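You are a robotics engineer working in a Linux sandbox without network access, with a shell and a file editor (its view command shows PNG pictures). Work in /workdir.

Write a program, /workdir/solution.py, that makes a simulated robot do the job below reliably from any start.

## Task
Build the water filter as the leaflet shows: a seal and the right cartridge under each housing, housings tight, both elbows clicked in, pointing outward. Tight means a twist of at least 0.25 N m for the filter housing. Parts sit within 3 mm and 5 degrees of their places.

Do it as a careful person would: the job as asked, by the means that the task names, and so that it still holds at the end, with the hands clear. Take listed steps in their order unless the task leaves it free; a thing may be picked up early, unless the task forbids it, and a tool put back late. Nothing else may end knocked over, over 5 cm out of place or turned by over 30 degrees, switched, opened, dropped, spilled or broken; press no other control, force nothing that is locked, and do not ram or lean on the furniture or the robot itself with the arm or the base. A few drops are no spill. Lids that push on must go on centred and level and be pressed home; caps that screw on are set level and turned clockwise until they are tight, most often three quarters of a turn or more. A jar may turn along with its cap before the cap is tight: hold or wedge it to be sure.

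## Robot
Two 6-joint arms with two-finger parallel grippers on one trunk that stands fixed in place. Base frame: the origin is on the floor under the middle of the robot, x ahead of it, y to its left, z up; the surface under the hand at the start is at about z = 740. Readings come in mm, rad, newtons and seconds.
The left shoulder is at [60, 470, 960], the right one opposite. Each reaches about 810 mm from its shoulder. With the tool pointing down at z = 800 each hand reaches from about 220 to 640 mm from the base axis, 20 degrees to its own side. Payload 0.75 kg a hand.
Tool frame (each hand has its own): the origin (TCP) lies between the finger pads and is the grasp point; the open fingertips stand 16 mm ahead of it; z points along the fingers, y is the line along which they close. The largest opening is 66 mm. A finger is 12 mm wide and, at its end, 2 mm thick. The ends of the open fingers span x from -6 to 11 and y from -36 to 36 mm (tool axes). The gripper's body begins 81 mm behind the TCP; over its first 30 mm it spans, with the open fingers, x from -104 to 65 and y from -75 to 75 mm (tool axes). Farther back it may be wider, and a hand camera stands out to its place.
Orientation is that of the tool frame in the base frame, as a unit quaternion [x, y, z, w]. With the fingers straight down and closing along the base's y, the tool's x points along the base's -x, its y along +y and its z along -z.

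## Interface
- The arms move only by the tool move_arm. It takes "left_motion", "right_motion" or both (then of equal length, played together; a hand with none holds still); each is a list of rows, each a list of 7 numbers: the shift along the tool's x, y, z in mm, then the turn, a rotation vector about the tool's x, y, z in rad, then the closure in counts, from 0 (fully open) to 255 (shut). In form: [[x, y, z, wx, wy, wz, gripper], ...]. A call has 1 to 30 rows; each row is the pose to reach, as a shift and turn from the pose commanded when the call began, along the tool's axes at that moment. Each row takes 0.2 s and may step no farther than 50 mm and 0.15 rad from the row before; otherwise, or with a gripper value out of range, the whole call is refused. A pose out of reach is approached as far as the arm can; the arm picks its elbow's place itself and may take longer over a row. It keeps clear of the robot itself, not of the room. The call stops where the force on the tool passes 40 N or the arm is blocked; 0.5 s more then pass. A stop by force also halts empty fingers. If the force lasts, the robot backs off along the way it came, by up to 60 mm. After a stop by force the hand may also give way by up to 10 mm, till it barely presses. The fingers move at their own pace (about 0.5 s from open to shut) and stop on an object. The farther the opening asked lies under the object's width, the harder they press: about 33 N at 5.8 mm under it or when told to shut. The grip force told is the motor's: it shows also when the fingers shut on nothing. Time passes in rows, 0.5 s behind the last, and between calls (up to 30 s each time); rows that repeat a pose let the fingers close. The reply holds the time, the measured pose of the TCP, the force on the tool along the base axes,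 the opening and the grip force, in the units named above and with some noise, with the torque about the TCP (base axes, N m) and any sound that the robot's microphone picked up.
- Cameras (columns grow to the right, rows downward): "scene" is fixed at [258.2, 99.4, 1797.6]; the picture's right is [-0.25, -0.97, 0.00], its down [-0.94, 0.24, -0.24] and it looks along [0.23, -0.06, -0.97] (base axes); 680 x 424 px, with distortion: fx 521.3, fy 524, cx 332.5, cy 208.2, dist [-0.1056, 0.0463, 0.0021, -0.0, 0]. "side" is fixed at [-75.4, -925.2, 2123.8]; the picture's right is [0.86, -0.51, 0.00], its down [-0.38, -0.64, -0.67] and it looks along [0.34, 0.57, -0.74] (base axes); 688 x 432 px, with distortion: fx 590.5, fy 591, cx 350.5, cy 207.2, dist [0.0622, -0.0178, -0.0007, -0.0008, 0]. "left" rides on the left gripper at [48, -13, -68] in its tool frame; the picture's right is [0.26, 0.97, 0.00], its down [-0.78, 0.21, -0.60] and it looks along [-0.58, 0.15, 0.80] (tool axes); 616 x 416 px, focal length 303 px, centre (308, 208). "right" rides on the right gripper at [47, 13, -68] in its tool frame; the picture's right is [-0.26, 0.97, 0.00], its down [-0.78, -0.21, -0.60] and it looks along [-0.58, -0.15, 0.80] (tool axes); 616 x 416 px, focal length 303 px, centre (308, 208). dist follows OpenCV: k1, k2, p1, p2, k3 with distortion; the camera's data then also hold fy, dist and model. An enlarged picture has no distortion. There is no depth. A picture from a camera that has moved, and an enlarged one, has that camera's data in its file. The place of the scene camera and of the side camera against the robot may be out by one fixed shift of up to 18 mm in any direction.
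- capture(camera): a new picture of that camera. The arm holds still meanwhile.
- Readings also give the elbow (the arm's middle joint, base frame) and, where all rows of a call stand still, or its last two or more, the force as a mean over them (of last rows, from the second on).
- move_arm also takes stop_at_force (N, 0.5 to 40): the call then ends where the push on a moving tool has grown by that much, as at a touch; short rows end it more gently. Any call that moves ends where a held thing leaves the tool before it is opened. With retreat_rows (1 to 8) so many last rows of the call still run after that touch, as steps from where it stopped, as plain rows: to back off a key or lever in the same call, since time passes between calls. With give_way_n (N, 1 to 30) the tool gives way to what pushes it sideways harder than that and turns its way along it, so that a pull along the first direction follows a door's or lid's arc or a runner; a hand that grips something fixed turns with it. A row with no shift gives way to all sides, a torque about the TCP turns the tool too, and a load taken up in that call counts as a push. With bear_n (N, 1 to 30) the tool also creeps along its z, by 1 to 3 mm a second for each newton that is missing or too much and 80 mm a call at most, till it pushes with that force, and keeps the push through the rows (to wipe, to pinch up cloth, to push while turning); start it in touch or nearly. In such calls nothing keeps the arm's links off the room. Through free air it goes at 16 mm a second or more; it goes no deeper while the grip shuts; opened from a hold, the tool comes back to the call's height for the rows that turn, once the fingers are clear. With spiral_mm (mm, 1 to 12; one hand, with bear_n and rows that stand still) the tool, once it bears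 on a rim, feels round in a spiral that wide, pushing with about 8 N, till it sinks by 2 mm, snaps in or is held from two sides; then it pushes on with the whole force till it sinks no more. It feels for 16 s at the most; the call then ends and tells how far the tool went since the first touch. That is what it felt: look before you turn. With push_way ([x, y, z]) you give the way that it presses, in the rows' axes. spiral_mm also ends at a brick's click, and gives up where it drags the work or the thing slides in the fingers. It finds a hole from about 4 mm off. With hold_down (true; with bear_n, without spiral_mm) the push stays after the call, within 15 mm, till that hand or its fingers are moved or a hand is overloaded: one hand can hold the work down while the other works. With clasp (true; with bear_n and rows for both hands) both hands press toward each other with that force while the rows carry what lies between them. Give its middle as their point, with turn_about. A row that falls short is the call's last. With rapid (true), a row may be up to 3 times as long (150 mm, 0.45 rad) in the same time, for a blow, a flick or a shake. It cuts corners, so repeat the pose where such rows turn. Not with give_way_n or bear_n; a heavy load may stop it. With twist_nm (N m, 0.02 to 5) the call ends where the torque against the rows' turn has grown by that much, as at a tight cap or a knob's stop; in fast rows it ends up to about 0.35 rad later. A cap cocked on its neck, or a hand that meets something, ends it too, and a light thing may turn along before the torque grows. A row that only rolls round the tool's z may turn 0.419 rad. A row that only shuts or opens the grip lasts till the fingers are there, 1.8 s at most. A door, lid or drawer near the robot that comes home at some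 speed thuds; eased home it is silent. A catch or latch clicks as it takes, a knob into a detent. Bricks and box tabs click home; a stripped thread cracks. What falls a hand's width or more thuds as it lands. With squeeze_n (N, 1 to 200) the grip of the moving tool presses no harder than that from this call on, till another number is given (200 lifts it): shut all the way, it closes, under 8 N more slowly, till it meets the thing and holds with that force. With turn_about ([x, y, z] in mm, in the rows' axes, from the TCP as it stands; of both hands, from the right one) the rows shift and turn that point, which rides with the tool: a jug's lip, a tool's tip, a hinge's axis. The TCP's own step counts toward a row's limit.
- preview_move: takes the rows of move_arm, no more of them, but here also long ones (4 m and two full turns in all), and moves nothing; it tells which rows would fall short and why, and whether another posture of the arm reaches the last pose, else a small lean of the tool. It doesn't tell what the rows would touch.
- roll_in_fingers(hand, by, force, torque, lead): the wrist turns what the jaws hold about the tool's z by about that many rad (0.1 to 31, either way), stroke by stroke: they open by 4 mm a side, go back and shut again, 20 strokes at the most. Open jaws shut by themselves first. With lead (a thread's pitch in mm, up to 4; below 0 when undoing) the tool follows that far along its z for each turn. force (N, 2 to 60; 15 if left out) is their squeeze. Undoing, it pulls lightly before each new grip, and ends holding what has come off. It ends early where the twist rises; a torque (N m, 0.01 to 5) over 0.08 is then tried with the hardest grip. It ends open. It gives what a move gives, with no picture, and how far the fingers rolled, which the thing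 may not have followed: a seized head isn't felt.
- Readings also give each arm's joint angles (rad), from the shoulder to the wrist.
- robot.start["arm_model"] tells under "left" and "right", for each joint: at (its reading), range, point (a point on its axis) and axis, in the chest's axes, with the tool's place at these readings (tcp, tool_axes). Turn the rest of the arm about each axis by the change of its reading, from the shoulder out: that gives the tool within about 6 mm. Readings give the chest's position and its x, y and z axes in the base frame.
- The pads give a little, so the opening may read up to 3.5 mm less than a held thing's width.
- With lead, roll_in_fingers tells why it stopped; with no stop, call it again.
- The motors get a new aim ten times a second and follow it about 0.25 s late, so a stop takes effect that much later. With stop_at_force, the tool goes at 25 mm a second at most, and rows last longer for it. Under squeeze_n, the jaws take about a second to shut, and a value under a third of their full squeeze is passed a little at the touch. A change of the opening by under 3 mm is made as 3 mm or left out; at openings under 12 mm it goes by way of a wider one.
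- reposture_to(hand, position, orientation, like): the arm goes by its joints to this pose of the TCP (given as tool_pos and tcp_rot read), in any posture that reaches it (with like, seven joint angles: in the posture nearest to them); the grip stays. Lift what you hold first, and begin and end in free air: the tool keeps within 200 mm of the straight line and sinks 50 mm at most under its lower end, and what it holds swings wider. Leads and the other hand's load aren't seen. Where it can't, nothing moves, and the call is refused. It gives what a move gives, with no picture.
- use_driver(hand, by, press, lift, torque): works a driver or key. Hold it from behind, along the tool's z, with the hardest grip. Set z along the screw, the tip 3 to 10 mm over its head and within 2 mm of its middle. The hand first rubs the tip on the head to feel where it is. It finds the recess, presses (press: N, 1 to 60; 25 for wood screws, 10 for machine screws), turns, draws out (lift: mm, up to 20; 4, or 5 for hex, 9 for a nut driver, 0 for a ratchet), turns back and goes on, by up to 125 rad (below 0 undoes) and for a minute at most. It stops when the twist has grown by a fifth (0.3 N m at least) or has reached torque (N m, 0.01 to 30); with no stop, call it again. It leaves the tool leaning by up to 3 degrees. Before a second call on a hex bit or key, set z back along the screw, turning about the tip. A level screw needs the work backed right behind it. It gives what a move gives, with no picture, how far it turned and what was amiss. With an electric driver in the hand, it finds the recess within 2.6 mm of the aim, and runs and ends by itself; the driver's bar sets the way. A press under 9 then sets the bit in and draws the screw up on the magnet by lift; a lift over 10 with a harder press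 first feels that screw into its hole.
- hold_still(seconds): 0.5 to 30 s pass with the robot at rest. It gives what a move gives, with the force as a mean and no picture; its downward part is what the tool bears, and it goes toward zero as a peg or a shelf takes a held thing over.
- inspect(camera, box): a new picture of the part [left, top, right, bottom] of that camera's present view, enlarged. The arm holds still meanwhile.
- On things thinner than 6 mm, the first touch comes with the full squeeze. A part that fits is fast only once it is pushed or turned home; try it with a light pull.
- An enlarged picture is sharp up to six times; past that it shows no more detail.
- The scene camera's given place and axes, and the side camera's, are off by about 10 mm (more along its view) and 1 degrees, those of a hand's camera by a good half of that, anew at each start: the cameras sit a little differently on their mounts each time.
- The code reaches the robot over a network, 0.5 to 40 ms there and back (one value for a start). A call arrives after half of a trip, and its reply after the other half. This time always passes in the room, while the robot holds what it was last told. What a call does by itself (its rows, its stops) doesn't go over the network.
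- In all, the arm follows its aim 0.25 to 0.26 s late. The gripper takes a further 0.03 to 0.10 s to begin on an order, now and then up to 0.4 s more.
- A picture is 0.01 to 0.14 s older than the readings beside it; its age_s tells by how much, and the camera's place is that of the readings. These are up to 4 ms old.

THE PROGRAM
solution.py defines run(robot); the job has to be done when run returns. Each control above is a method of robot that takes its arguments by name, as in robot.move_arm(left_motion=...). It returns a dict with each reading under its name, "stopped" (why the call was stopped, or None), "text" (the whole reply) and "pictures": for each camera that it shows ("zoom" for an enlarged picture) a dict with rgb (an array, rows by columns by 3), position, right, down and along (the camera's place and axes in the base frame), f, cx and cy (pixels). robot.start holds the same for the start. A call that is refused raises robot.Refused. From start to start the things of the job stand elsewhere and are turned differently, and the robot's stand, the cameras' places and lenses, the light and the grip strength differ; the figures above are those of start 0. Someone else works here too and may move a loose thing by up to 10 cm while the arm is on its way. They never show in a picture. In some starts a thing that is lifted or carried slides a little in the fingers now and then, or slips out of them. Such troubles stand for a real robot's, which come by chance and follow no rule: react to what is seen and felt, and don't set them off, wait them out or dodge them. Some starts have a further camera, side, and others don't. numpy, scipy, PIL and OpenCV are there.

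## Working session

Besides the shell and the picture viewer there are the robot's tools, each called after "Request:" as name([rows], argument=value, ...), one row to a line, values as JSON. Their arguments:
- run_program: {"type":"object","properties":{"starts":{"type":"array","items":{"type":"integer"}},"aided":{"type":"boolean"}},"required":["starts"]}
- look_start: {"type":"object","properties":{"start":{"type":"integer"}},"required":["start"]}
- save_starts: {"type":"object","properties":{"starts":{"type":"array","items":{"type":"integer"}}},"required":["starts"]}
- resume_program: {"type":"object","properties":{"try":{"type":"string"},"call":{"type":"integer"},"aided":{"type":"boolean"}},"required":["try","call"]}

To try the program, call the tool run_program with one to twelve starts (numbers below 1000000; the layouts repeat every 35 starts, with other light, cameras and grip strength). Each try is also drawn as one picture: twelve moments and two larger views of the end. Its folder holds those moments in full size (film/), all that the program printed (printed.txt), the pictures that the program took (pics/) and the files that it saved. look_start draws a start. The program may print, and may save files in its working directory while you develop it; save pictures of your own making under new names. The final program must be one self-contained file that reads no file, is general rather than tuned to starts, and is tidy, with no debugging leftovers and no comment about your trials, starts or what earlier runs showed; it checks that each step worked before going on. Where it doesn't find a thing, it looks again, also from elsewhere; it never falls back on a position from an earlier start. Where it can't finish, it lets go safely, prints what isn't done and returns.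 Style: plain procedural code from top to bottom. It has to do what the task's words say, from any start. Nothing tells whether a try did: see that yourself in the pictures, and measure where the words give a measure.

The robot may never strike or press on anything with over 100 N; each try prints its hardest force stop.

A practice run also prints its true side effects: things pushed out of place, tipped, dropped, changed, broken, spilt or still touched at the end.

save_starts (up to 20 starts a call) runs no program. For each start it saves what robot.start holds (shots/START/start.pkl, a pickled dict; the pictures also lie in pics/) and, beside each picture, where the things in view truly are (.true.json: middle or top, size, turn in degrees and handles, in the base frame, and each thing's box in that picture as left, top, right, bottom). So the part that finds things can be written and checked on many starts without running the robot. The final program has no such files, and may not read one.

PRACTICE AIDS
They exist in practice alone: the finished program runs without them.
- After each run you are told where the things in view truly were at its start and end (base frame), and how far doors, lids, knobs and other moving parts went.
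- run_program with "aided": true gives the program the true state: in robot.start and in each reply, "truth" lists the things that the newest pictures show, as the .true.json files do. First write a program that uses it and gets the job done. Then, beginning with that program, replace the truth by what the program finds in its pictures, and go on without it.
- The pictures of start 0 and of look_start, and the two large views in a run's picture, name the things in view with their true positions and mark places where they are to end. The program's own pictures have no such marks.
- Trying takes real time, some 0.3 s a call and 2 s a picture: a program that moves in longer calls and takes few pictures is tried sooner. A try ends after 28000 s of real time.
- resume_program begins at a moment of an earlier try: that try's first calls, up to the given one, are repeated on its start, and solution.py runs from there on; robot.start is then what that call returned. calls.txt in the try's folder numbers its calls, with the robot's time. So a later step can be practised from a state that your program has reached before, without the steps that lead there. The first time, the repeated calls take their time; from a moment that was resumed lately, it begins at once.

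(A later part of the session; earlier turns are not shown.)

```bash
cd /workdir && cat src/30_vision.py src/35_pictures.py src/40_things.py
```

```text
# ---------------------------------------------------------------- cameras and outline fitting

def as_view(picture, T=None):
    """A picture with its lens data; T replaces the camera pose that came with it."""
    if T is None:
        U, _, V = np.linalg.svd(np.array([picture["right"], picture["down"], picture["along"]]).T)
        T = pose(picture["position"], U @ V)
    dist = picture.get("dist")
    return Record(T=T, f=np.array([picture["f"], picture.get("fy", picture["f"])], float),
                  centre=np.array([picture["cx"], picture["cy"]]) - 0.5,
                  dist=None if dist is None else np.array(dist, float),
                  rgb=np.asarray(picture["rgb"], np.float32), channels={}, hidden=None)


def pixel(view, points):
    """Pixels of points given in the camera's own frame."""
    x = points[..., :2] / np.maximum(points[..., 2:], 1.0)
    if view.dist is not None:
        k1, k2, p1, p2, k3 = view.dist
        a, b = x[..., 0], x[..., 1]
        r = np.minimum(a * a + b * b, 1.5)
        gain = 1 + r * (k1 + r * (k2 + r * k3))
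        x = np.stack([a * gain + 2 * p1 * a * b + p2 * (r + 2 * a * a),
                      b * gain + p1 * (r + 2 * b * b) + 2 * p2 * a * b], -1)
    return x * view.f + view.centre


def project(view, points):
    return pixel(view, apply(inv(view.T), points))


def at_height(view, pixels, z):
    """Where the rays through these pixels meet the level z."""
    x = (np.asarray(pixels, float) - view.centre) / view.f
    if view.dist is not None:
        x = cv2.undistortPoints(x.reshape(-1, 1, 2), np.eye(3), view.dist).reshape(x.shape)
    ray = np.concatenate([x, np.ones_like(x[..., :1])], -1) @ view.T[:3, :3].T
    return view.T[:3, 3] + ray * (z - view.T[2, 3]) / ray[..., 2:]


def in_picture(view, u, margin=3):
    size = np.array(view.rgb.shape[1::-1])
    return ((u > margin) & (u < size - 1 - margin)).all(-1)


def sample(image, u):
    """Image values at (fractional) pixels."""
    flat = u.reshape(-1, 2).astype(np.float32)
    grid = np.pad(flat, ((0, -len(flat) % 512 + 512), (0, 0))).reshape(-1, 512, 2)
    values = cv2.remap(image, grid, None, cv2.INTER_LINEAR, borderMode=cv2.BORDER_REPLICATE)
    return values.reshape((-1,) + image.shape[2:])[:len(flat)].reshape(u.shape[:-1] + image.shape[2:])


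def channel(view, colour):
    """An image that is high on things of this colour."""
    if colour not in view.channels:
        r, g, b = np.moveaxis(cv2.GaussianBlur(view.rgb, (0, 0), 0.7), 2, 0)
        grey = (r + g + b) / 3
        if colour == "blue":
            image = (b - r) / (0.5 * (b + r) + 90)
        elif colour == "red":
            image = (r - g) / (0.5 * (r + g) + 90)
        elif colour == "orange":
            image = (r - b) / (0.5 * (r + b) + 90)
        elif colour == "white":
            image = np.log(np.minimum(np.minimum(r, g), b) + 120) * 1.6
        else:
            image = -np.log(np.maximum(np.maximum(r, g), b) + 60) * 1.2
        view.channels[colour] = image.astype(np.float32)
    return view.channels[colour]


def hulls(view, M, pieces):
    """For each convex piece at pose M (camera frame): its outline's corners, own and in pixels."""
    result = []
    for piece in pieces:
        seen = apply(M, piece)
        if seen[:, 2].min() < 8:
            continue
        u = pixel(view, seen)
        order = cv2.convexHull(u.astype(np.float32), clockwise=False, returnPoints=False)[:, 0]
        if len(order) > 2:
            result.append((piece[order], u[order], seen[order, 2]))
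    return result


def covered(u, corners, margin=0.0):
    """Which pixels lie within a convex outline, grown by the margin."""
    edge = unit(np.roll(corners, -1, 0) - corners)
    normal = np.stack([edge[:, 1], -edge[:, 0]], 1)
    return (u @ normal.T - (corners * normal).sum(1)).max(1) < margin


def silhouette(view, M, pieces, count=160):
    """Points on the outer outline of convex pieces, with their outward normals in the picture."""
    shapes = hulls(view, M, pieces)
    points, normals = [np.zeros((0, 3))], [np.zeros((0, 2))]
    if shapes:
        extent = np.ptp(np.clip(np.concatenate([s[1] for s in shapes]), 0, 700), axis=0)
        spacing = max(2 * extent.sum() / count, 0.7)
    for k, (own, u, depth) in enumerate(shapes):
        step = np.roll(u, -1, 0) - u
        run = np.r_[0, np.cumsum(norm(step))]
        along = np.arange(spacing / 2, run[-1], spacing)
        i = np.searchsorted(run, along, "right") - 1
        j = (i + 1) % len(u)
        t = (along - run[i]) / (run[i + 1] - run[i])
        normal = unit(np.stack([step[i, 1], -step[i, 0]], 1))
        outside = u[i] + t[:, None] * step[i] + 0.6 * normal
        keep = in_picture(view, outside)
        for other, shape in enumerate(shapes):
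            if other != k:
                keep &= ~covered(outside, shape[1])
        t = t * depth[i] / (t * depth[i] + (1 - t) * depth[j])
        points.append((own[i] + t[:, None] * (own[j] - own[i]))[keep])
        normals.append(normal[keep])
    return np.concatenate(points), np.concatenate(normals)


def crease(view, M, marks):
    """The same for fixed edges; each mark is a point, its tangent and the way to the low side."""
    seen = apply(M, marks[:, 0])
    u = pixel(view, seen)
    tangent, low = (pixel(view, seen + 0.1 * marks[:, k] @ M[:3, :3].T) - u for k in (1, 2))
    normal = unit(np.stack([tangent[:, 1], -tangent[:, 0]], 1))
    normal *= np.sign((normal * low).sum(1))[:, None]
    keep = (seen[:, 2] > 8) & in_picture(view, u)
    return marks[keep, 0], normal[keep]


def round_marks(centre, radius, n, sign=1):
    out = circle(1, 0, n)
    return np.stack([centre + radius * out, np.cross(UP, out), sign * out], 1)


def straight_marks(a, b, low, n):
    a, b = np.array(a, float), np.array(b, float)
    t = (np.arange(n)[:, None] + 0.5) / n
    return np.stack([a + (b - a) * t, np.tile(unit(b - a), (n, 1)), np.tile(low, (n, 1))], 1)


def torus_marks(M, radius, tube, n=64):
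    """Inner and outer outline of a ring as the camera sees it."""
    middle = circle(radius, tube, n)
    tangent = np.cross(UP, circle(1, 0, n))
    across = unit(np.cross(tangent, middle - inv(M)[:3, 3]))
    return np.concatenate([np.stack([middle + s * tube * across, tangent, s * across], 1) for s in (1, -1)])


def edges(view, M, model, count):
    """Edge points of a model at pose M (camera frame), and their normals in the picture."""
    found = [silhouette(view, M, model.pieces, count)]
    if model.torus:
        found.append(crease(view, M, torus_marks(M, *model.torus)))
    if model.marks is not None:
        found.append(crease(view, M, model.marks))
    return [np.concatenate(column) for column in zip(*found)]


def outline(view, M, model):
    """The edge points that nothing known hides, with their normals and pixels."""
    points, normals = edges(view, M, model, 160)
    u = pixel(view, apply(M, points))
    if view.hidden is not None and len(u):
        keep = sample(view.hidden, u) > apply(M, points)[:, 2]
        points, normals, u = points[keep], normals[keep], u[keep]
    return points, normals, u


def edge_offsets(view, model, u, normals, spread):
    """Distance along each normal to the likeliest edge, and how clear that edge is (0 to 1)."""
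    reach = int(2.5 * spread + 3)
    s = np.arange(-reach, reach + 0.01, 0.5)
    profile = sample(channel(view, model.colour), u[:, None] + normals[:, None] * s[None, :, None])
    fall = profile[:, :-2] - profile[:, 2:]
    fall = np.abs(fall) if model.either_way else np.maximum(fall, 0)
    s = s[1:-1]
    best = (fall ** 2 / (1 + fall / (4 * model.contrast)) * np.exp(-s ** 2 / (2 * spread ** 2))).argmax(1)
    weight = fall ** 2 * (np.abs(s[None] - s[best][:, None]) <= 1.6)
    strength = fall[np.arange(len(best)), best]
    return (weight * s).sum(1) / (weight.sum(1) + 1e-12), strength ** 2 / (strength ** 2 + model.contrast ** 2)


def edge_terms(view, T, model, spread):
    """Edge offsets of a model at pose T, their change with the model's own twist, and weights."""
    M = inv(view.T) @ T
    points, normals, u = outline(view, M, model)
    if len(points) < 4:
        return np.zeros(0), np.zeros((0, 6)), np.zeros(0)
    offsets, clear = edge_offsets(view, model, u, normals, spread)
    seen = apply(M, points)
    grad = np.stack([((pixel(view, seen + 0.01 * axis) - u) * normals).sum(1) / 0.01 for axis in M[:3, :3].T], 1)
    return offsets, np.hstack([grad, np.cross(points, grad)]), clear


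def doubt(T, frame, shift, turn):
    """Covariance of pose T that may be off by so much along and about the axes of a frame."""
    R = frame[:3, :3]
    lever = np.cross(R.T, T[:3, 3] - frame[:3, 3]).T
    A = np.block([[R, lever], [np.zeros((3, 3)), R]]) * np.r_[np.broadcast_to(shift, 3), np.broadcast_to(turn, 3)]
    return A @ A.T


def fit_pose(views, model, T, covariance, spreads=(8, 6, 4, 3, 2, 1.5, 1.2), prior=None):
    """Fits a model's outline to the views from pose T; it is drawn toward the prior pose (or T).

    The result holds the pose, the share of the outline that lies on clear edges, their count,
    and the information that the edges gave.
    """
    prior = T if prior is None else prior
    stiffness = np.linalg.inv(covariance)
    for spread in spreads:
        terms = [edge_terms(view, T, model, spread) for view in views]
        offsets, J, clear = (np.concatenate(column) for column in zip(*terms))
        if len(offsets) < 12:
            return Record(T=prior, share=0.0, count=0, info=np.zeros((6, 6)))
        J = J @ np.kron(np.eye(2), T[:3, :3].T)
        x = np.zeros(6)
        for k in range(6):
            scale = spread * (1.0 if k < 2 else 0.5)
            weight = clear / (1 + ((offsets - J @ x) / scale) ** 2) ** 2 / spread ** 2
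            info = J.T @ (J * weight[:, None])
            x = np.linalg.solve(info + stiffness, J.T @ (weight * offsets) - stiffness @ difference(T, prior))
        T = pose(T[:3, 3] + x[:3], rot(x[3:]) @ T[:3, :3])
    good = (np.abs(offsets - J @ x) < spreads[-1]) & (clear > 0.35)
    return Record(T=T, share=good.mean(), count=int(good.sum()), info=info)


def edge_field(view, model, blur):
    """Direction in which the model's channel falls, of length near 1 on clear edges."""
    key = (model.colour, model.contrast, blur)
    if key not in view.channels:
        image = cv2.GaussianBlur(channel(view, model.colour), (0, 0), blur)
        field = -np.dstack([cv2.Sobel(image, cv2.CV_32F, 1, 0), cv2.Sobel(image, cv2.CV_32F, 0, 1)]) / 8
        view.channels[key] = field / (norm(field)[..., None] + np.float32(0.25 * model.contrast / (blur + 0.5)))
    return view.channels[key]


def move_scores(view, model, T, moves, blur, count=70):
    """How well the outline at pose T, after each of the moves, lies on edges (0 to 1)."""
    points, normals = edges(view, inv(view.T) @ T, model, count)
    if len(points) < 12:
        return np.zeros(len(moves))
    keep = np.linspace(0, len(points) - 1, min(count, len(points))).astype(int)
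    seen = apply(inv(view.T) @ moves @ T, points[keep])
    u = pixel(view, seen)
    match = (sample(edge_field(view, model, blur), u) * normals[keep]).sum(-1)
    match = (np.abs(match) if model.either_way else np.maximum(match, 0)) ** 3 * in_picture(view, u)
    if view.hidden is None:
        return match.mean(1)
    shown = sample(view.hidden, u) > seen[..., 2]
    return (match * shown).sum(1) / np.where(shown, 1, 0.3).sum(1)


def grid(reach, pitch):
    """Points that fill a box of these half sizes."""
    lines = [np.arange(-(r // p), r // p + 1) * p for r, p in zip(reach, np.broadcast_to(pitch, len(reach)))]
    return np.stack(np.meshgrid(*lines), -1).reshape(-1, len(reach))


def best_start(view, model, poses, moves, blur):
    """Of these poses, each after every one of the moves, the one whose outline meets the most edges."""
    scores = np.array([move_scores(view, model, T, moves, blur) for T in poses])
    i, j = np.unravel_index(scores.argmax(), scores.shape)
    return moves[j] @ poses[i]


def make_model(colour, pieces=(), marks=None, torus=None, contrast=0.04, either_way=False):
    return Record(colour=colour, pieces=list(pieces), marks=marks, torus=torus, contrast=contrast,
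                  either_way=either_way)


# ---------------------------------------------------------------- taking pictures

TABLE = 740.0
WORK_AREA = cuboid([200, -700, TABLE], [860, 700, TABLE + 60])


def enlarge(job, camera, box, T=None):
    """An enlarged view of a box (left, top, right, bottom) of a camera's picture."""
    height, width = job.robot.start["pictures"][camera]["rgb"].shape[:2]
    box = np.clip(np.round(box), 0, [width, height, width, height]).astype(int)
    return as_view(job.robot.inspect(camera=camera, box=box.tolist())["pictures"]["zoom"], T)


def table_view(job):
    """The work area as the scene camera sees it, stitched from enlarged pictures."""
    whole = as_view(job.robot.start["pictures"]["scene"], job.scene)
    size = np.array(whole.rgb.shape[1::-1])
    corners = np.clip(project(whole, WORK_AREA), 0, size)
    low, span = corners.min(0), np.ptp(corners, axis=0)
    scale = norm(whole.T[:3, 3] - WORK_AREA.mean(0)) / whole.f[0] / 1.35
    counts = np.ceil(span * scale / size - 0.15).astype(int)
    tile = span / counts
    tiles = [enlarge(job, "scene", np.r_[low + tile * k - 8, low + tile * k + tile + 8], whole.T)
             for k in np.ndindex(*counts)]
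    f = whole.f[0] * scale
    first = np.min([-t.centre / t.f for t in tiles], 0) * f
    last = np.max([(t.rgb.shape[1::-1] - t.centre) / t.f for t in tiles], 0) * f
    rgb = np.empty(tuple((last - first).astype(int)[::-1]) + (3,), np.float32)
    rgb[:] = np.median(tiles[0].rgb, (0, 1))
    for t in tiles:
        warp = np.c_[np.diag(f / t.f), -t.centre * f / t.f - first]
        cv2.warpAffine(t.rgb, warp, rgb.shape[1::-1], rgb, cv2.INTER_LINEAR, cv2.BORDER_TRANSPARENT)
    return Record(T=whole.T, f=np.array([f, f]), centre=-first, dist=None, rgb=rgb, channels={}, hidden=None)


# ---------------------------------------------------------------- shapes of the things

DECK = 40.0                      # height of the manifold's top over the table
PITCH, PORT = 85.0, 148.0        # bosses and ports along the manifold
BOSS, SPIGOT = 12.0, 30.0        # their heights over the manifold's top

MANIFOLD = make_model("white", marks=np.concatenate(
    [straight_marks([s * 40.1, -170, 0], [s * 40.1, 170, 0], [s, 0, 0], 70) for s in (-1, 1)]
    + [straight_marks([-40, s * 170, 0], [40, s * 170, 0], [0, s, 0], 24) for s in (-1, 1)]
    + [round_marks([0, s * PORT, 1.4], 10.35, 20, -1) for s in (-1, 1)]
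    + [round_marks([0, s * PITCH, BOSS + 0.2], 21.5, 30) for s in (-1, 0, 1)]
    + [round_marks([0, s * PITCH, SPIGOT], 4.95, 10) for s in (-1, 0, 1)]))


def block(low, high, T=np.eye(4), is_round=False):
    """A box that takes up room; a round one is a cylinder about its z axis."""
    low, high = np.array(low, float), np.array(high, float)
    return Record(T=T @ pose((low + high) / 2), half=(high - low) / 2, is_round=is_round)


def drum(radius, bottom, top, T=np.eye(4)):
    return block([-radius, -radius, bottom], [radius, radius, top], T, True)


def resting(R, middle, height, turns):
    """Poses with the middle over the origin and this far above the table, turned all ways."""
    lying = pose([0, 0, TABLE + height], R) @ pose(-np.array(middle, float))
    return [pose(R=spin(2, angle)) @ lying for angle in turns]


def fan(count, span=2 * np.pi):
    return np.arange(count) * span / count


def make_kind(name, model, blocks, middle, rests, level, pitch):
    """level: how far its colour channel stands out; pitch: step of the search for it."""
    return Record(name=name, model=model, blocks=blocks, middle=np.array(middle, float), rests=rests,
                  level=level, pitch=pitch)


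def cartridge_kind(name, colour, level):
    bore = round_marks([0, 0, 102], 8.2, 24, 1 if colour == "black" else -1)
    model = make_model(colour, [lathe((20.9, 0), (20.9, 102))], bore, either_way=colour == "white")
    rests = resting(np.eye(3), [0, 0, 51], 51, [0]) + resting(spin(1, np.pi / 2), [0, 0, 51], 21, fan(24))
    return make_kind(name, model, [drum(21, 0, 102)], [0, 0, 51], rests, level, 4)


def elbow_kind(colour):
    branch = pose([0, 0, 18.1], spin(1, np.pi / 2))
    model = make_model(colour, [lathe((3.25, -15.7), (4.7, -13.7), (4.7, 0), n=20),
                                lathe((9, 0), (9, 24.9), (6.3, 28), n=24),
                                apply(branch, lathe((7.85, 0), (7.85, 22), n=24))], contrast=0.06)
    blocks = [drum(4.7, -15.7, 0), drum(9, 0, 28), drum(7.85, 0, 25, branch)]
    rests = [T for s in (1, -1) for T in resting(spin(0, s * np.pi / 2), [4, 0, 12], 9, fan(24))]
    return make_kind(colour + " elbow", model, blocks, [4, 0, 12], rests, 0.25, 2.5)


HOUSING = make_kind(
    "housing",
    make_model("blue", [lathe((29, 0), (29, 14)), lathe((27.6, 14), (27.6, 117.4), (20.4, 122)),
                        lathe((17.4, 122), (17.4, 142), n=6)], contrast=0.06),
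    [drum(29, 0, 14), drum(27.6, 14, 121), drum(17.4, 121, 142)], [0, 0, 65],
    resting(np.eye(3), [0, 0, 65], 65, [0]) + resting(spin(1, 1.584), [0, 0, 65], 28.3, fan(36)), 0.25, 5)
SEAL = make_kind("seal", make_model("black", torus=(26.3, 2.0), contrast=0.08), [drum(28.3, 0, 4)], [0, 0, 2],
                 [pose([0, 0, TABLE])], 0.35, 2)
CARTRIDGES = [cartridge_kind("sediment cartridge", "white", 0.25), cartridge_kind("carbon cartridge", "black", 0.15),
              cartridge_kind("softener cartridge", "orange", 0.4)]
ELBOWS = [elbow_kind("red"), elbow_kind("blue")]
BOARD = make_kind(
    "board", make_model("orange", [cuboid([-110, -65, 0], [110, 65, 7])]),
    [block([-110, -65, 0], [110, 65, 8])] + [drum(12, 0, 21, pose([85, y, 0])) for y in (-27, 27)]
    + [block([x - 14, y - 31, 0], [x + 14, y + 31, 18]) for x, y in ((-77, -32), (13, -32), (-32, 31))],
    [0, 0, 0], resting(np.eye(3), [0, 0, 0], 0, fan(36, np.pi) - np.pi), 0.25, 6)
LEAFLET = make_kind(
    "leaflet", make_model("white", [np.array([[0, s * 210, 0] for s in (-1, 1)]
                                             + [[149, s * 210, 265] for s in (-1, 1)], float)]),
    [block([0, -210, 0], [90, 210, 304], pose(R=spin(1, 0.512)))],
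    [40, 0, 70], resting(np.eye(3), [40, 0, 70], 70, np.radians(np.arange(-20, 21, 2))), 0.15, 6)
BASE = make_kind(
    "manifold", MANIFOLD,
    [block([-40, -170, -DECK], [40, 170, 0]), block([-46, -190, -DECK], [46, 190, 4 - DECK])]
    + [drum(r, 0, h, pose([0, y, 0])) for y in (-PITCH, 0, PITCH) for r, h in ((23, BOSS), (6, SPIGOT))],
    [0, 0, 0], resting(np.eye(3), [0, 0, 0], DECK, np.radians(np.arange(-20, 21, 2))), 0.15, 4)
PARTS = [HOUSING] * 3 + CARTRIDGES + ELBOWS + [SEAL] * 3


def middle(thing):
    return apply(thing.T, thing.kind.middle)


# ---------------------------------------------------------------- finding things

def hide_behind(view, T, pieces):
    """Notes in the view that these convex pieces hide what lies behind them."""
    if view.hidden is None:
        view.hidden = np.full(view.rgb.shape[:2], 1e4, np.float32)
    for _, u, depth in hulls(view, inv(view.T) @ T, pieces):
        mask = np.zeros(view.hidden.shape, np.uint8)
        corners = np.clip(u, -5000, 5000).round().astype(np.int32)
        cv2.fillConvexPoly(mask, corners, 1)
        cv2.polylines(mask, [corners], True, 1, 5)
        view.hidden[(mask > 0) & (view.hidden > depth.min())] = depth.min()


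def rest_doubt(kind, T, across):
    """How a thing that rests somewhere may be off: mostly along its support."""
    centre = pose(apply(T, kind.middle))
    if kind in ELBOWS:
        return doubt(T, centre, [across, across, 3], [0.12, 0.12, 0.2])
    return doubt(T, centre, [across, across, 1.5], [0.006, 0.006, 0.15]) + doubt(T, T, 0, [0, 0, 0.3 * (kind is HOUSING)])


def ground(fixtures, points):
    """Height over the table of the flat top that lies under each point."""
    height = np.zeros(len(points))
    for fixture in fixtures:
        for part in fixture.kind.blocks:
            T = fixture.T @ part.T
            if not part.is_round and lean(T) < 0.1:
                over = (np.abs(apply(inv(T), points))[:, :2] < part.half[:2] + 3).all(1)
                height = np.maximum(height, over * (T[2, 3] + part.half[2] - TABLE))
    return height


def likeness(view, kind, T):
    """How much the view looks like this kind of thing at pose T, by outline and by colour (0 to 1)."""
    score = move_scores(view, kind.model, T, np.eye(4)[None], 0.8, 200)[0]
    _, _, u = outline(view, inv(view.T) @ T, kind.model)
    if len(u) < 12:
        return 0.0
    if kind.model.pieces:
        image = channel(view, kind.model.colour)
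        inside = np.concatenate([u + share * (u.mean(0) - u) for share in (0.15, 0.3, 0.5)])
        tint = np.percentile(sample(image, inside), 75) - np.median(image[::8, ::8])
        score *= np.clip(tint / kind.level, 0, 1)
    return score


def scan(view, kind, centre, reach, fixtures=(), count=8):
    """Fits of a kind of thing at rest within reach (x, y) of the centre, the best first."""
    pixels_per_mm = view.f[0] / norm(view.T[:3, 3] - np.r_[centre[:2], TABLE])
    image = channel(view, kind.model.colour)
    marked = (image - np.median(image[::8, ::8]) > kind.level).astype(np.uint8)
    marked = cv2.dilate(marked, np.ones((int(50 * pixels_per_mm) + 1,) * 2, np.uint8))
    spots = grid((*reach, 0), kind.pitch) + np.r_[centre[:2], 0]
    u = project(view, spots + apply(kind.rests[0], kind.middle))
    spots = spots[in_picture(view, u) & (sample(marked, u) > 0)]
    spots[:, 2] = ground(fixtures, spots)
    cells, cell = np.unique(np.round(spots / 60) * 60, axis=0, return_inverse=True)
    blur = round(max(0.8, 0.4 * kind.pitch * pixels_per_mm), 1)
    found = []
    for k, place in enumerate(cells):
        moves = pose(spots[cell.ravel() == k] - place)
        for rest in kind.rests:
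            scores = move_scores(view, kind.model, shifted(rest, place), moves, blur, 48)
            found.append((scores.max(), moves[scores.argmax()] @ shifted(rest, place)))
    fits, tried = [], []
    for _, T in sorted(found, key=lambda item: -item[0])[:300]:
        if len(tried) < count and all(norm(apply(T, kind.middle) - apply(S, kind.middle)) > 25
                                      or np.trace(T[:3, :3] @ S[:3, :3].T) < 2.5 for S in tried):
            tried.append(T)
            fit = fit_pose([view], kind.model, T, rest_doubt(kind, T, 6), blur * np.array([2, 1.5, 1, 1]) + 0.4)
            fit.score = likeness(view, kind, fit.T)
            fits.append(fit)
    return sorted(fits, key=lambda fit: -fit.score)
```

```bash
cd /workdir && cat src/50_room.py src/60_calibration.py src/65_survey.py
```

```text
# ---------------------------------------------------------------- room for the arms

PAD = 3.0  # the pads' middle along the tool's x


def finger_section(z, opening, side):
    """Corners of a finger's cross section at the tool's z."""
    back = 16 - z
    xs = (max(-1.85 - 0.346 * back, -32), min(8.03 + 0.205 * back + 0.7 * max(back - 55, 0), 38))
    ys = (0.09 * back, min(1.5 + 0.418 * back, 31))
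    return np.array([[x, side * (opening / 2 + y), z] for x in xs for y in ys])


def finger_model(opening):
    """The edges of the two fingers that stand out in their own camera's picture."""
    marks = []
    for side in (-1, 1):
        tip, root = finger_section(16, opening, side), finger_section(-27, opening, side)
        marks += [straight_marks(tip[0], root[0], [0, -side, 0], 36)[1:],
                  straight_marks(tip[3], root[3], [1, 0, 0], 36)[1:],
                  straight_marks(tip[0], tip[2], [0, -side, 0], 14)[1:-1]]
    return make_model("black", marks=np.concatenate(marks), contrast=0.1)


def finger_points(opening):
    sections = [finger_section(z, opening, side) for side in (-1, 1) for z in (16, 8, -2, -14, -28, -44, -60, -76)]
    return np.concatenate([np.vstack([s, (s[1] + s[3]) / 2]) for s in sections])


GRIPPER_BALLS = np.array(
    [[x, y, -100, 21] for x in (-14, 18) for y in (-58, -29, 0, 29, 58)]
    + [[-50, 0, -108, 22], [-80, 0, -108, 30], [-90, 0, -135, 30], [35, 0, -100, 18],
       [0, 0, -135, 38], [0, 0, -170, 38], [0, 0, -200, 38]], float)


def arm_balls(arm, q):
    """Centres and radii of balls that cover the gripper's body, its camera and the arm's links."""
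    T, elbow, wrist, _ = chain(arm.hand, q)
    balls = np.vstack([GRIPPER_BALLS] + [np.r_[apply(M, [0, 0, -11]), 20] for M in (arm.mount, arm.nominal_mount)])
    links = [wrist + t * (elbow - wrist) for t in np.linspace(0.15, 1, 7)]
    links += [elbow + t * (shoulder(arm.hand) - elbow) for t in np.linspace(0.2, 0.8, 4)]
    centres = np.concatenate([apply(T, balls[:, :3]), np.stack(links, -2)], -2)
    return centres, np.r_[balls[:, 3], np.full(len(links), 45.0)]


def surface_points(kind):
    """Points spread over a thing's blocks, in its own frame."""
    points = []
    for part in kind.blocks:
        levels = np.linspace(-part.half[2], part.half[2], int(part.half[2] / 15) + 2)
        points.append(apply(part.T, lathe(*[(part.half[0], z) for z in levels], n=8)))
    return np.concatenate(points)


def obstacles(job, but=()):
    """The blocks, in the base frame, of everything known that no hand holds."""
    held = [arm.held for arm in job.arms.values()]
    return [Record(T=thing.T @ part.T, half=part.half, is_round=part.is_round)
            for thing in job.fixtures + job.parts if thing.T is not None and not any(thing is t for t in [*but, *held])
            for part in thing.kind.blocks]


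def clearance(blocks, points, radii=0.0, table=True):
    """For each set of balls or points (..., n, 3), its least distance from the blocks and the table."""
    radii = np.broadcast_to(radii, points.shape[-2])
    sets = points.reshape((-1,) + points.shape[-2:]).astype(np.float32)
    least = np.minimum((sets[..., 2] - TABLE - radii).min(1) if table else np.full(len(sets), 60.0), 60)
    low, high = (sets - radii[:, None]).min(1), (sets + radii[:, None]).max(1)
    for part in blocks:
        extent = np.abs(part.T[:3, :3]) @ part.half + 40
        near = ((low < part.T[:3, 3] + extent) & (high > part.T[:3, 3] - extent)).all(1) & (least > -5)
        if near.any():
            own = np.abs(apply(inv(part.T), sets[near]))
            if part.is_round:
                beyond = np.stack([np.hypot(own[..., 0], own[..., 1]) - part.half[0], own[..., 2] - part.half[2]], -1)
            else:
                beyond = own - part.half
            distance = norm(np.maximum(beyond, 0)) + np.minimum(beyond.max(-1), 0)
            least[near] = np.minimum(least[near], (distance - radii).min(1))
    return least.reshape(points.shape[:-2])


def other_arm(job, arm):
    return next(other for other in job.arms.values() if other is not arm)


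def travel_room(job, arm, q):
    """Clearance of the arm and its load in these postures."""
    T = forward(arm.hand, q)
    own = finger_points(arm.width)
    if arm.held:
        own = np.vstack([own, apply(arm.hold, surface_points(arm.held.kind))])
    centres, radii = arm_balls(arm, q)
    points, radii = np.concatenate([apply(T, own), centres], -2), np.r_[np.zeros(len(own)), radii]
    other = other_arm(job, arm)
    theirs, their_radii = arm_balls(other, joints(other))
    theirs, their_radii = np.vstack([theirs, apply(tool(other), [0, 0, -30])]), np.r_[their_radii, 60]
    apart = (norm(points[..., None, :] - theirs) - radii[:, None] - their_radii).min((-1, -2))
    return np.minimum(clearance(obstacles(job), points, radii), apart - 15)


def parked(hand):
    return inverse(hand, pose([270, -620 * SIDE[hand], 1100], tool_axes(0, -0.6 * SIDE[hand])))


def route(job, arm, goal):
    """Postures that lead to the goal posture with room all along, or None."""
    start = joints(arm)

    def raised(q, height):
        T = shifted(forward(arm.hand, q), height * UP)
        while inverse(arm.hand, T)[2] < JOINT_LOW[2]:
            T = shifted(T, 10 * unit(shoulder(arm.hand) - T[:3, 3]))
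        via = inverse(arm.hand, T)
        return via if slack(via) > 0 and np.abs(via - q)[3:].max() < 1 else q - [0, height / 500, 0, 0, 0, 0]

    heights = (0, 60, 120, 200, 280)
    ways = [[raised(start, a)] * (a > 0) + [raised(goal, b)] * (b > 0) + [goal]
            for a, b in sorted(((a, b) for a in heights for b in heights), key=sum)]
    ways += [[raised(start, h), parked(arm.hand), raised(goal, h), goal] for h in heights[1:]]
    at_ends = travel_room(job, arm, np.array([start, goal]))
    best = (-np.inf, None)
    for way in ways:
        path = np.concatenate([np.linspace(a, b, int(np.abs(b - a) @ [25, 25, 20, 9, 9, 4]) + 2)
                               for a, b in zip([start] + way, way)])
        places = forward(arm.hand, path)[:, :3, 3]
        gone = np.r_[0, np.cumsum(norm(np.diff(places, axis=0)) + 60 * np.abs(np.diff(path, axis=0)).max(1))]
        wanted = np.minimum(np.minimum(at_ends[0] - 2 + 0.15 * gone, at_ends[1] - 2 + 0.15 * (gone[-1] - gone)), 35)
        spare = (travel_room(job, arm, path) - wanted).min()
        if spare >= 0:
            return way
        best = max(best, (spare, way), key=lambda item: item[0])
    return best[1] if best[0] > -8 else None


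def travel(job, arm, goal):
    """Takes the arm to a posture by a free way; tells whether it got there."""
    way = route(job, arm, goal)
    if way is None:
        return False
    arm.trim = np.zeros(6)
    return follow(job, arm, way, pace=0.7 if arm.held else 1.0, rest=2) is None


# ---------------------------------------------------------------- calibration

def masked(job, view, but=()):
    """Notes in the view what the arms and the known things, but these, hide."""
    view.hidden = np.full(view.rgb.shape[:2], 1e4, np.float32)
    for thing in job.parts + [f for f in job.fixtures if f.kind is LEAFLET]:
        if thing.T is not None and not any(thing is t for t in but):
            hide_behind(view, thing.T, thing.kind.model.pieces)
    for arm in job.arms.values():
        T = tool(arm)
        for side in (-1, 1):
            sections = [finger_section(z, arm.width, side) for z in (16, -15, -30, -40, -47, -54, -61, -68, -76)]
            hide_behind(view, T, [np.vstack(pair) for pair in zip(sections, sections[1:])])
        centres, radii = arm_balls(arm, joints(arm))
        for centre, radius in zip(apply(inv(view.T), centres), radii):
            if centre[2] > 3 * radius:
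                u = np.clip(pixel(view, centre), -5000, 5000).astype(int)
                cv2.circle(view.hidden, u.tolist(), int(1.2 * radius * view.f[0] / centre[2]), float(centre[2]), -1)
    return view


def hand_view(job, arm):
    picture = job.robot.capture(camera=arm.hand)["pictures"][arm.hand]
    return as_view(picture, tool(arm) @ arm.mount)


def find_mount(arm, view):
    """Measures from the fingers' edges in a view how the camera sits on the gripper."""
    model, place = finger_model(arm.width), np.eye(4)
    view = Record(**{**vars(view), "T": arm.nominal_mount, "hidden": None})
    covariance = doubt(place, view.T, 6, 0.01)
    starts = [best_start(view, model, [place], pose(grid((18, 18, 4), 2) + [0, 0, z]), 3) for z in (-12, -4, 4, 12)]
    fit = max((fit_pose([view], model, T, covariance, prior=place) for T in starts), key=lambda fit: fit.share)
    if fit.share > max(0.7, arm.mount_share):
        arm.mount_share = fit.share
        arm.mount = arm.finger_mount = inv(fit.T) @ view.T


def find_manifold_in(job, view):
    """Fit of the manifold in a hand camera's view, or None."""
    T, eye = job.manifold.T, view.T[:3, 3]
    turns = Rotation.from_rotvec(grid((0.2, 0.2, 0.08), (0.012, 0.012, 0.04)) @ view.T[:3, :3].T).as_matrix()
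    starts = [T, best_start(view, MANIFOLD, [T], pose(eye - turns @ eye, turns), 2.0)]
    fit = max((fit_pose([view], MANIFOLD, S, doubt(S, view.T, 30, 0.08), (12, 10, 8, 6, 4, 3, 2, 1.5, 1.2, 1.2))
               for S in starts), key=lambda fit: fit.share * fit.count)
    return fit if fit.share > 0.7 and fit.count > 110 else None


def calibrate(job):
    """Solves for the manifold's place, the joints' offsets and the mounts from all sightings."""
    arms = list(job.arms.values())
    start = job.manifold.T

    def unpack(x):
        manifold = pose(start[:3, 3] + x[:3], spin(2, x[3]) @ start[:3, :3])
        return manifold, {arm.hand: (y[:6], arm.finger_mount @ twist(y[6:]))
                          for arm, y in zip(arms, x[4:].reshape(2, 12))}

    def errors(x):
        manifold, own = unpack(x)
        rows = [x / spread]
        for s in job.sightings:
            offsets, mount = own[s.hand]
            rows.append(s.weight @ difference(forward(s.hand, s.read + offsets) @ mount @ s.manifold, manifold))
        return np.concatenate(rows)

    spread = np.r_[30, 30, 0.01, 0.02, np.tile(np.repeat([0.045, 0.5, 0.003], [6, 3, 3]), 2)]
    x = np.zeros(28)
    for _ in range(3):
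        e = errors(x)
        J = np.stack([(errors(x + step) - e) * 1e3 for step in np.diag(spread * 1e-3)], 1)
        x -= spread * np.linalg.lstsq(J, e, rcond=None)[0]
    manifold, own = unpack(x)
    for arm in arms:
        arm.offsets, arm.mount = own[arm.hand]
    move = manifold @ inv(start)
    job.scene = move @ job.scene
    for thing in job.fixtures + job.parts:
        if thing.T is not None:
            thing.T = move @ thing.T
    return x, errors(x)[28:].reshape(-1, 6)


def sight_manifold(job, arm):
    """Takes a picture of the manifold and adds it to the calibration; tells whether that worked."""
    view = hand_view(job, arm)
    if arm.mount_share < 0.95:
        find_mount(arm, view)
        view.T = tool(arm) @ arm.mount
    fit = find_manifold_in(job, masked(job, view))
    if fit is None:
        return False
    covariance = 0.5 * np.linalg.inv(fit.info) + doubt(fit.T, tool(arm), 0.35, 0.002)
    job.sightings.append(Record(hand=arm.hand, read=arm.read, manifold=inv(view.T) @ fit.T,
                                weight=np.linalg.inv(np.linalg.cholesky(covariance))))
    job.last = calibrate(job), fit, view
    return True


def viewpoints(job, arm, target, distances, tilts, room=30):
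    """Reachable postures in which the hand camera has the target just over the fingertips."""
    toward = heading(target - shoulder(arm.hand))
    R = np.array([tool_axes(tilt, toward + swing, roll) for tilt in tilts for swing in np.linspace(-1.2, 1.2, 7)
                  for roll in fan(4)])
    ahead = arm.mount[:3, :3] @ unit([0, -0.38, 1])
    T = np.concatenate([pose(target - R @ (arm.mount[:3, 3] + d * ahead), R) for d in distances])
    q = inverse(arm.hand, T)
    q = q[slack(q) > 0.1]
    return q[travel_room(job, arm, q) > room] if len(q) else q


def calibrate_arm(job, arm, count=6):
    """Looks at the manifold from postures as unlike each other as can be."""
    taken = []
    for _ in range(2 * count):
        seen = sum(s.hand == arm.hand for s in job.sightings)
        if seen >= count:
            break
        target = apply(job.manifold.T, [0, -30 * SIDE[arm.hand], 0])
        if seen:
            q = viewpoints(job, arm, target, (200, 260, 320), (0.15, 0.5, 0.85))
        else:
            q = viewpoints(job, arm, target, (340, 380), (0.3, 0.5), 55)
        if seen:
            choice = q[norm((q[:, None] - taken) * [2, 2, 2, 1, 1.5, 0.5]).min(1).argmax()]
        else:
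            choice = q[np.argsort(np.abs(q[:, 3]) + np.abs(q[:, 5]))[3 * len(taken) % len(q)]]
        taken.append(choice)
        if travel(job, arm, choice):
            sight_manifold(job, arm)
    return sum(s.hand == arm.hand for s in job.sightings) >= count - 1


# ---------------------------------------------------------------- survey of the table

def make_job(robot):
    job = Record(robot=robot, arms={hand: make_arm(hand, robot.start) for hand in SIDE}, sightings=[], scene=None,
                 manifold=Record(kind=BASE, T=None), parts=[Record(kind=kind, T=None, done=False) for kind in PARTS])
    job.fixtures = [job.manifold, Record(kind=LEAFLET, T=None), Record(kind=BOARD, T=None)]
    for arm in job.arms.values():
        view = as_view(robot.start["pictures"][arm.hand])
        arm.nominal_mount = arm.finger_mount = arm.mount = inv(tool(arm)) @ view.T
        arm.mount_share = 0.0
        find_mount(arm, view)
    return job


def park(job, arm):
    return np.abs(joints(arm) - parked(arm.hand)).max() < 0.15 or travel(job, arm, parked(arm.hand))


def find_manifold(job, view):
    """Finds the manifold in the scene camera's view, and sets that camera's pose by it."""
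    fits = scan(view, BASE, [500, 0], (160, 260), count=3)
    if not fits or fits[0].score < 0.4:
        return False
    T = pose([*fits[0].T[:2, 3], TABLE + DECK], spin(2, heading(fits[0].T[:3, 0])))
    fit = fit_pose([view], MANIFOLD, T, doubt(T, view.T, 15, 0.015), (4, 3, 2, 1.5, 1.2, 1.2))
    job.scene = view.T = T @ inv(fit.T) @ view.T
    ports = [sample(channel(view, "red"), project(view, apply(T, circle(8, 1.4) + [0, y, 0]))).mean()
             for y in (PORT, -PORT)]
    job.manifold.T = T @ pose(R=spin(2, np.pi * (ports[0] < ports[1])))
    return True


def search(job, view, things):
    """Looks in a view for these things, all over the table."""
    for thing in things:
        thing.T = None
    for thing in things:
        masked(job, view)
        known = [f for f in job.fixtures if f.T is not None and thing.kind not in (BOARD, LEAFLET)]
        twins = [middle(t) for t in job.parts if t.kind is thing.kind and t.T is not None]
        fits = [fit for fit in scan(view, thing.kind, job.manifold.T[:3, 3] + [50, 0, 0], (370, 640), known)
                if all(norm(apply(fit.T, thing.kind.middle) - twin) > 30 for twin in twins)]
        thing.scores = [round(f.score, 2) for f in fits if norm(f.T[:3, 3] - fits[0].T[:3, 3]) > 30][:1] + [round(fits[0].score, 2)] if fits else []
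        if fits and fits[0].score > 0.4:
            thing.T = fits[0].T
```

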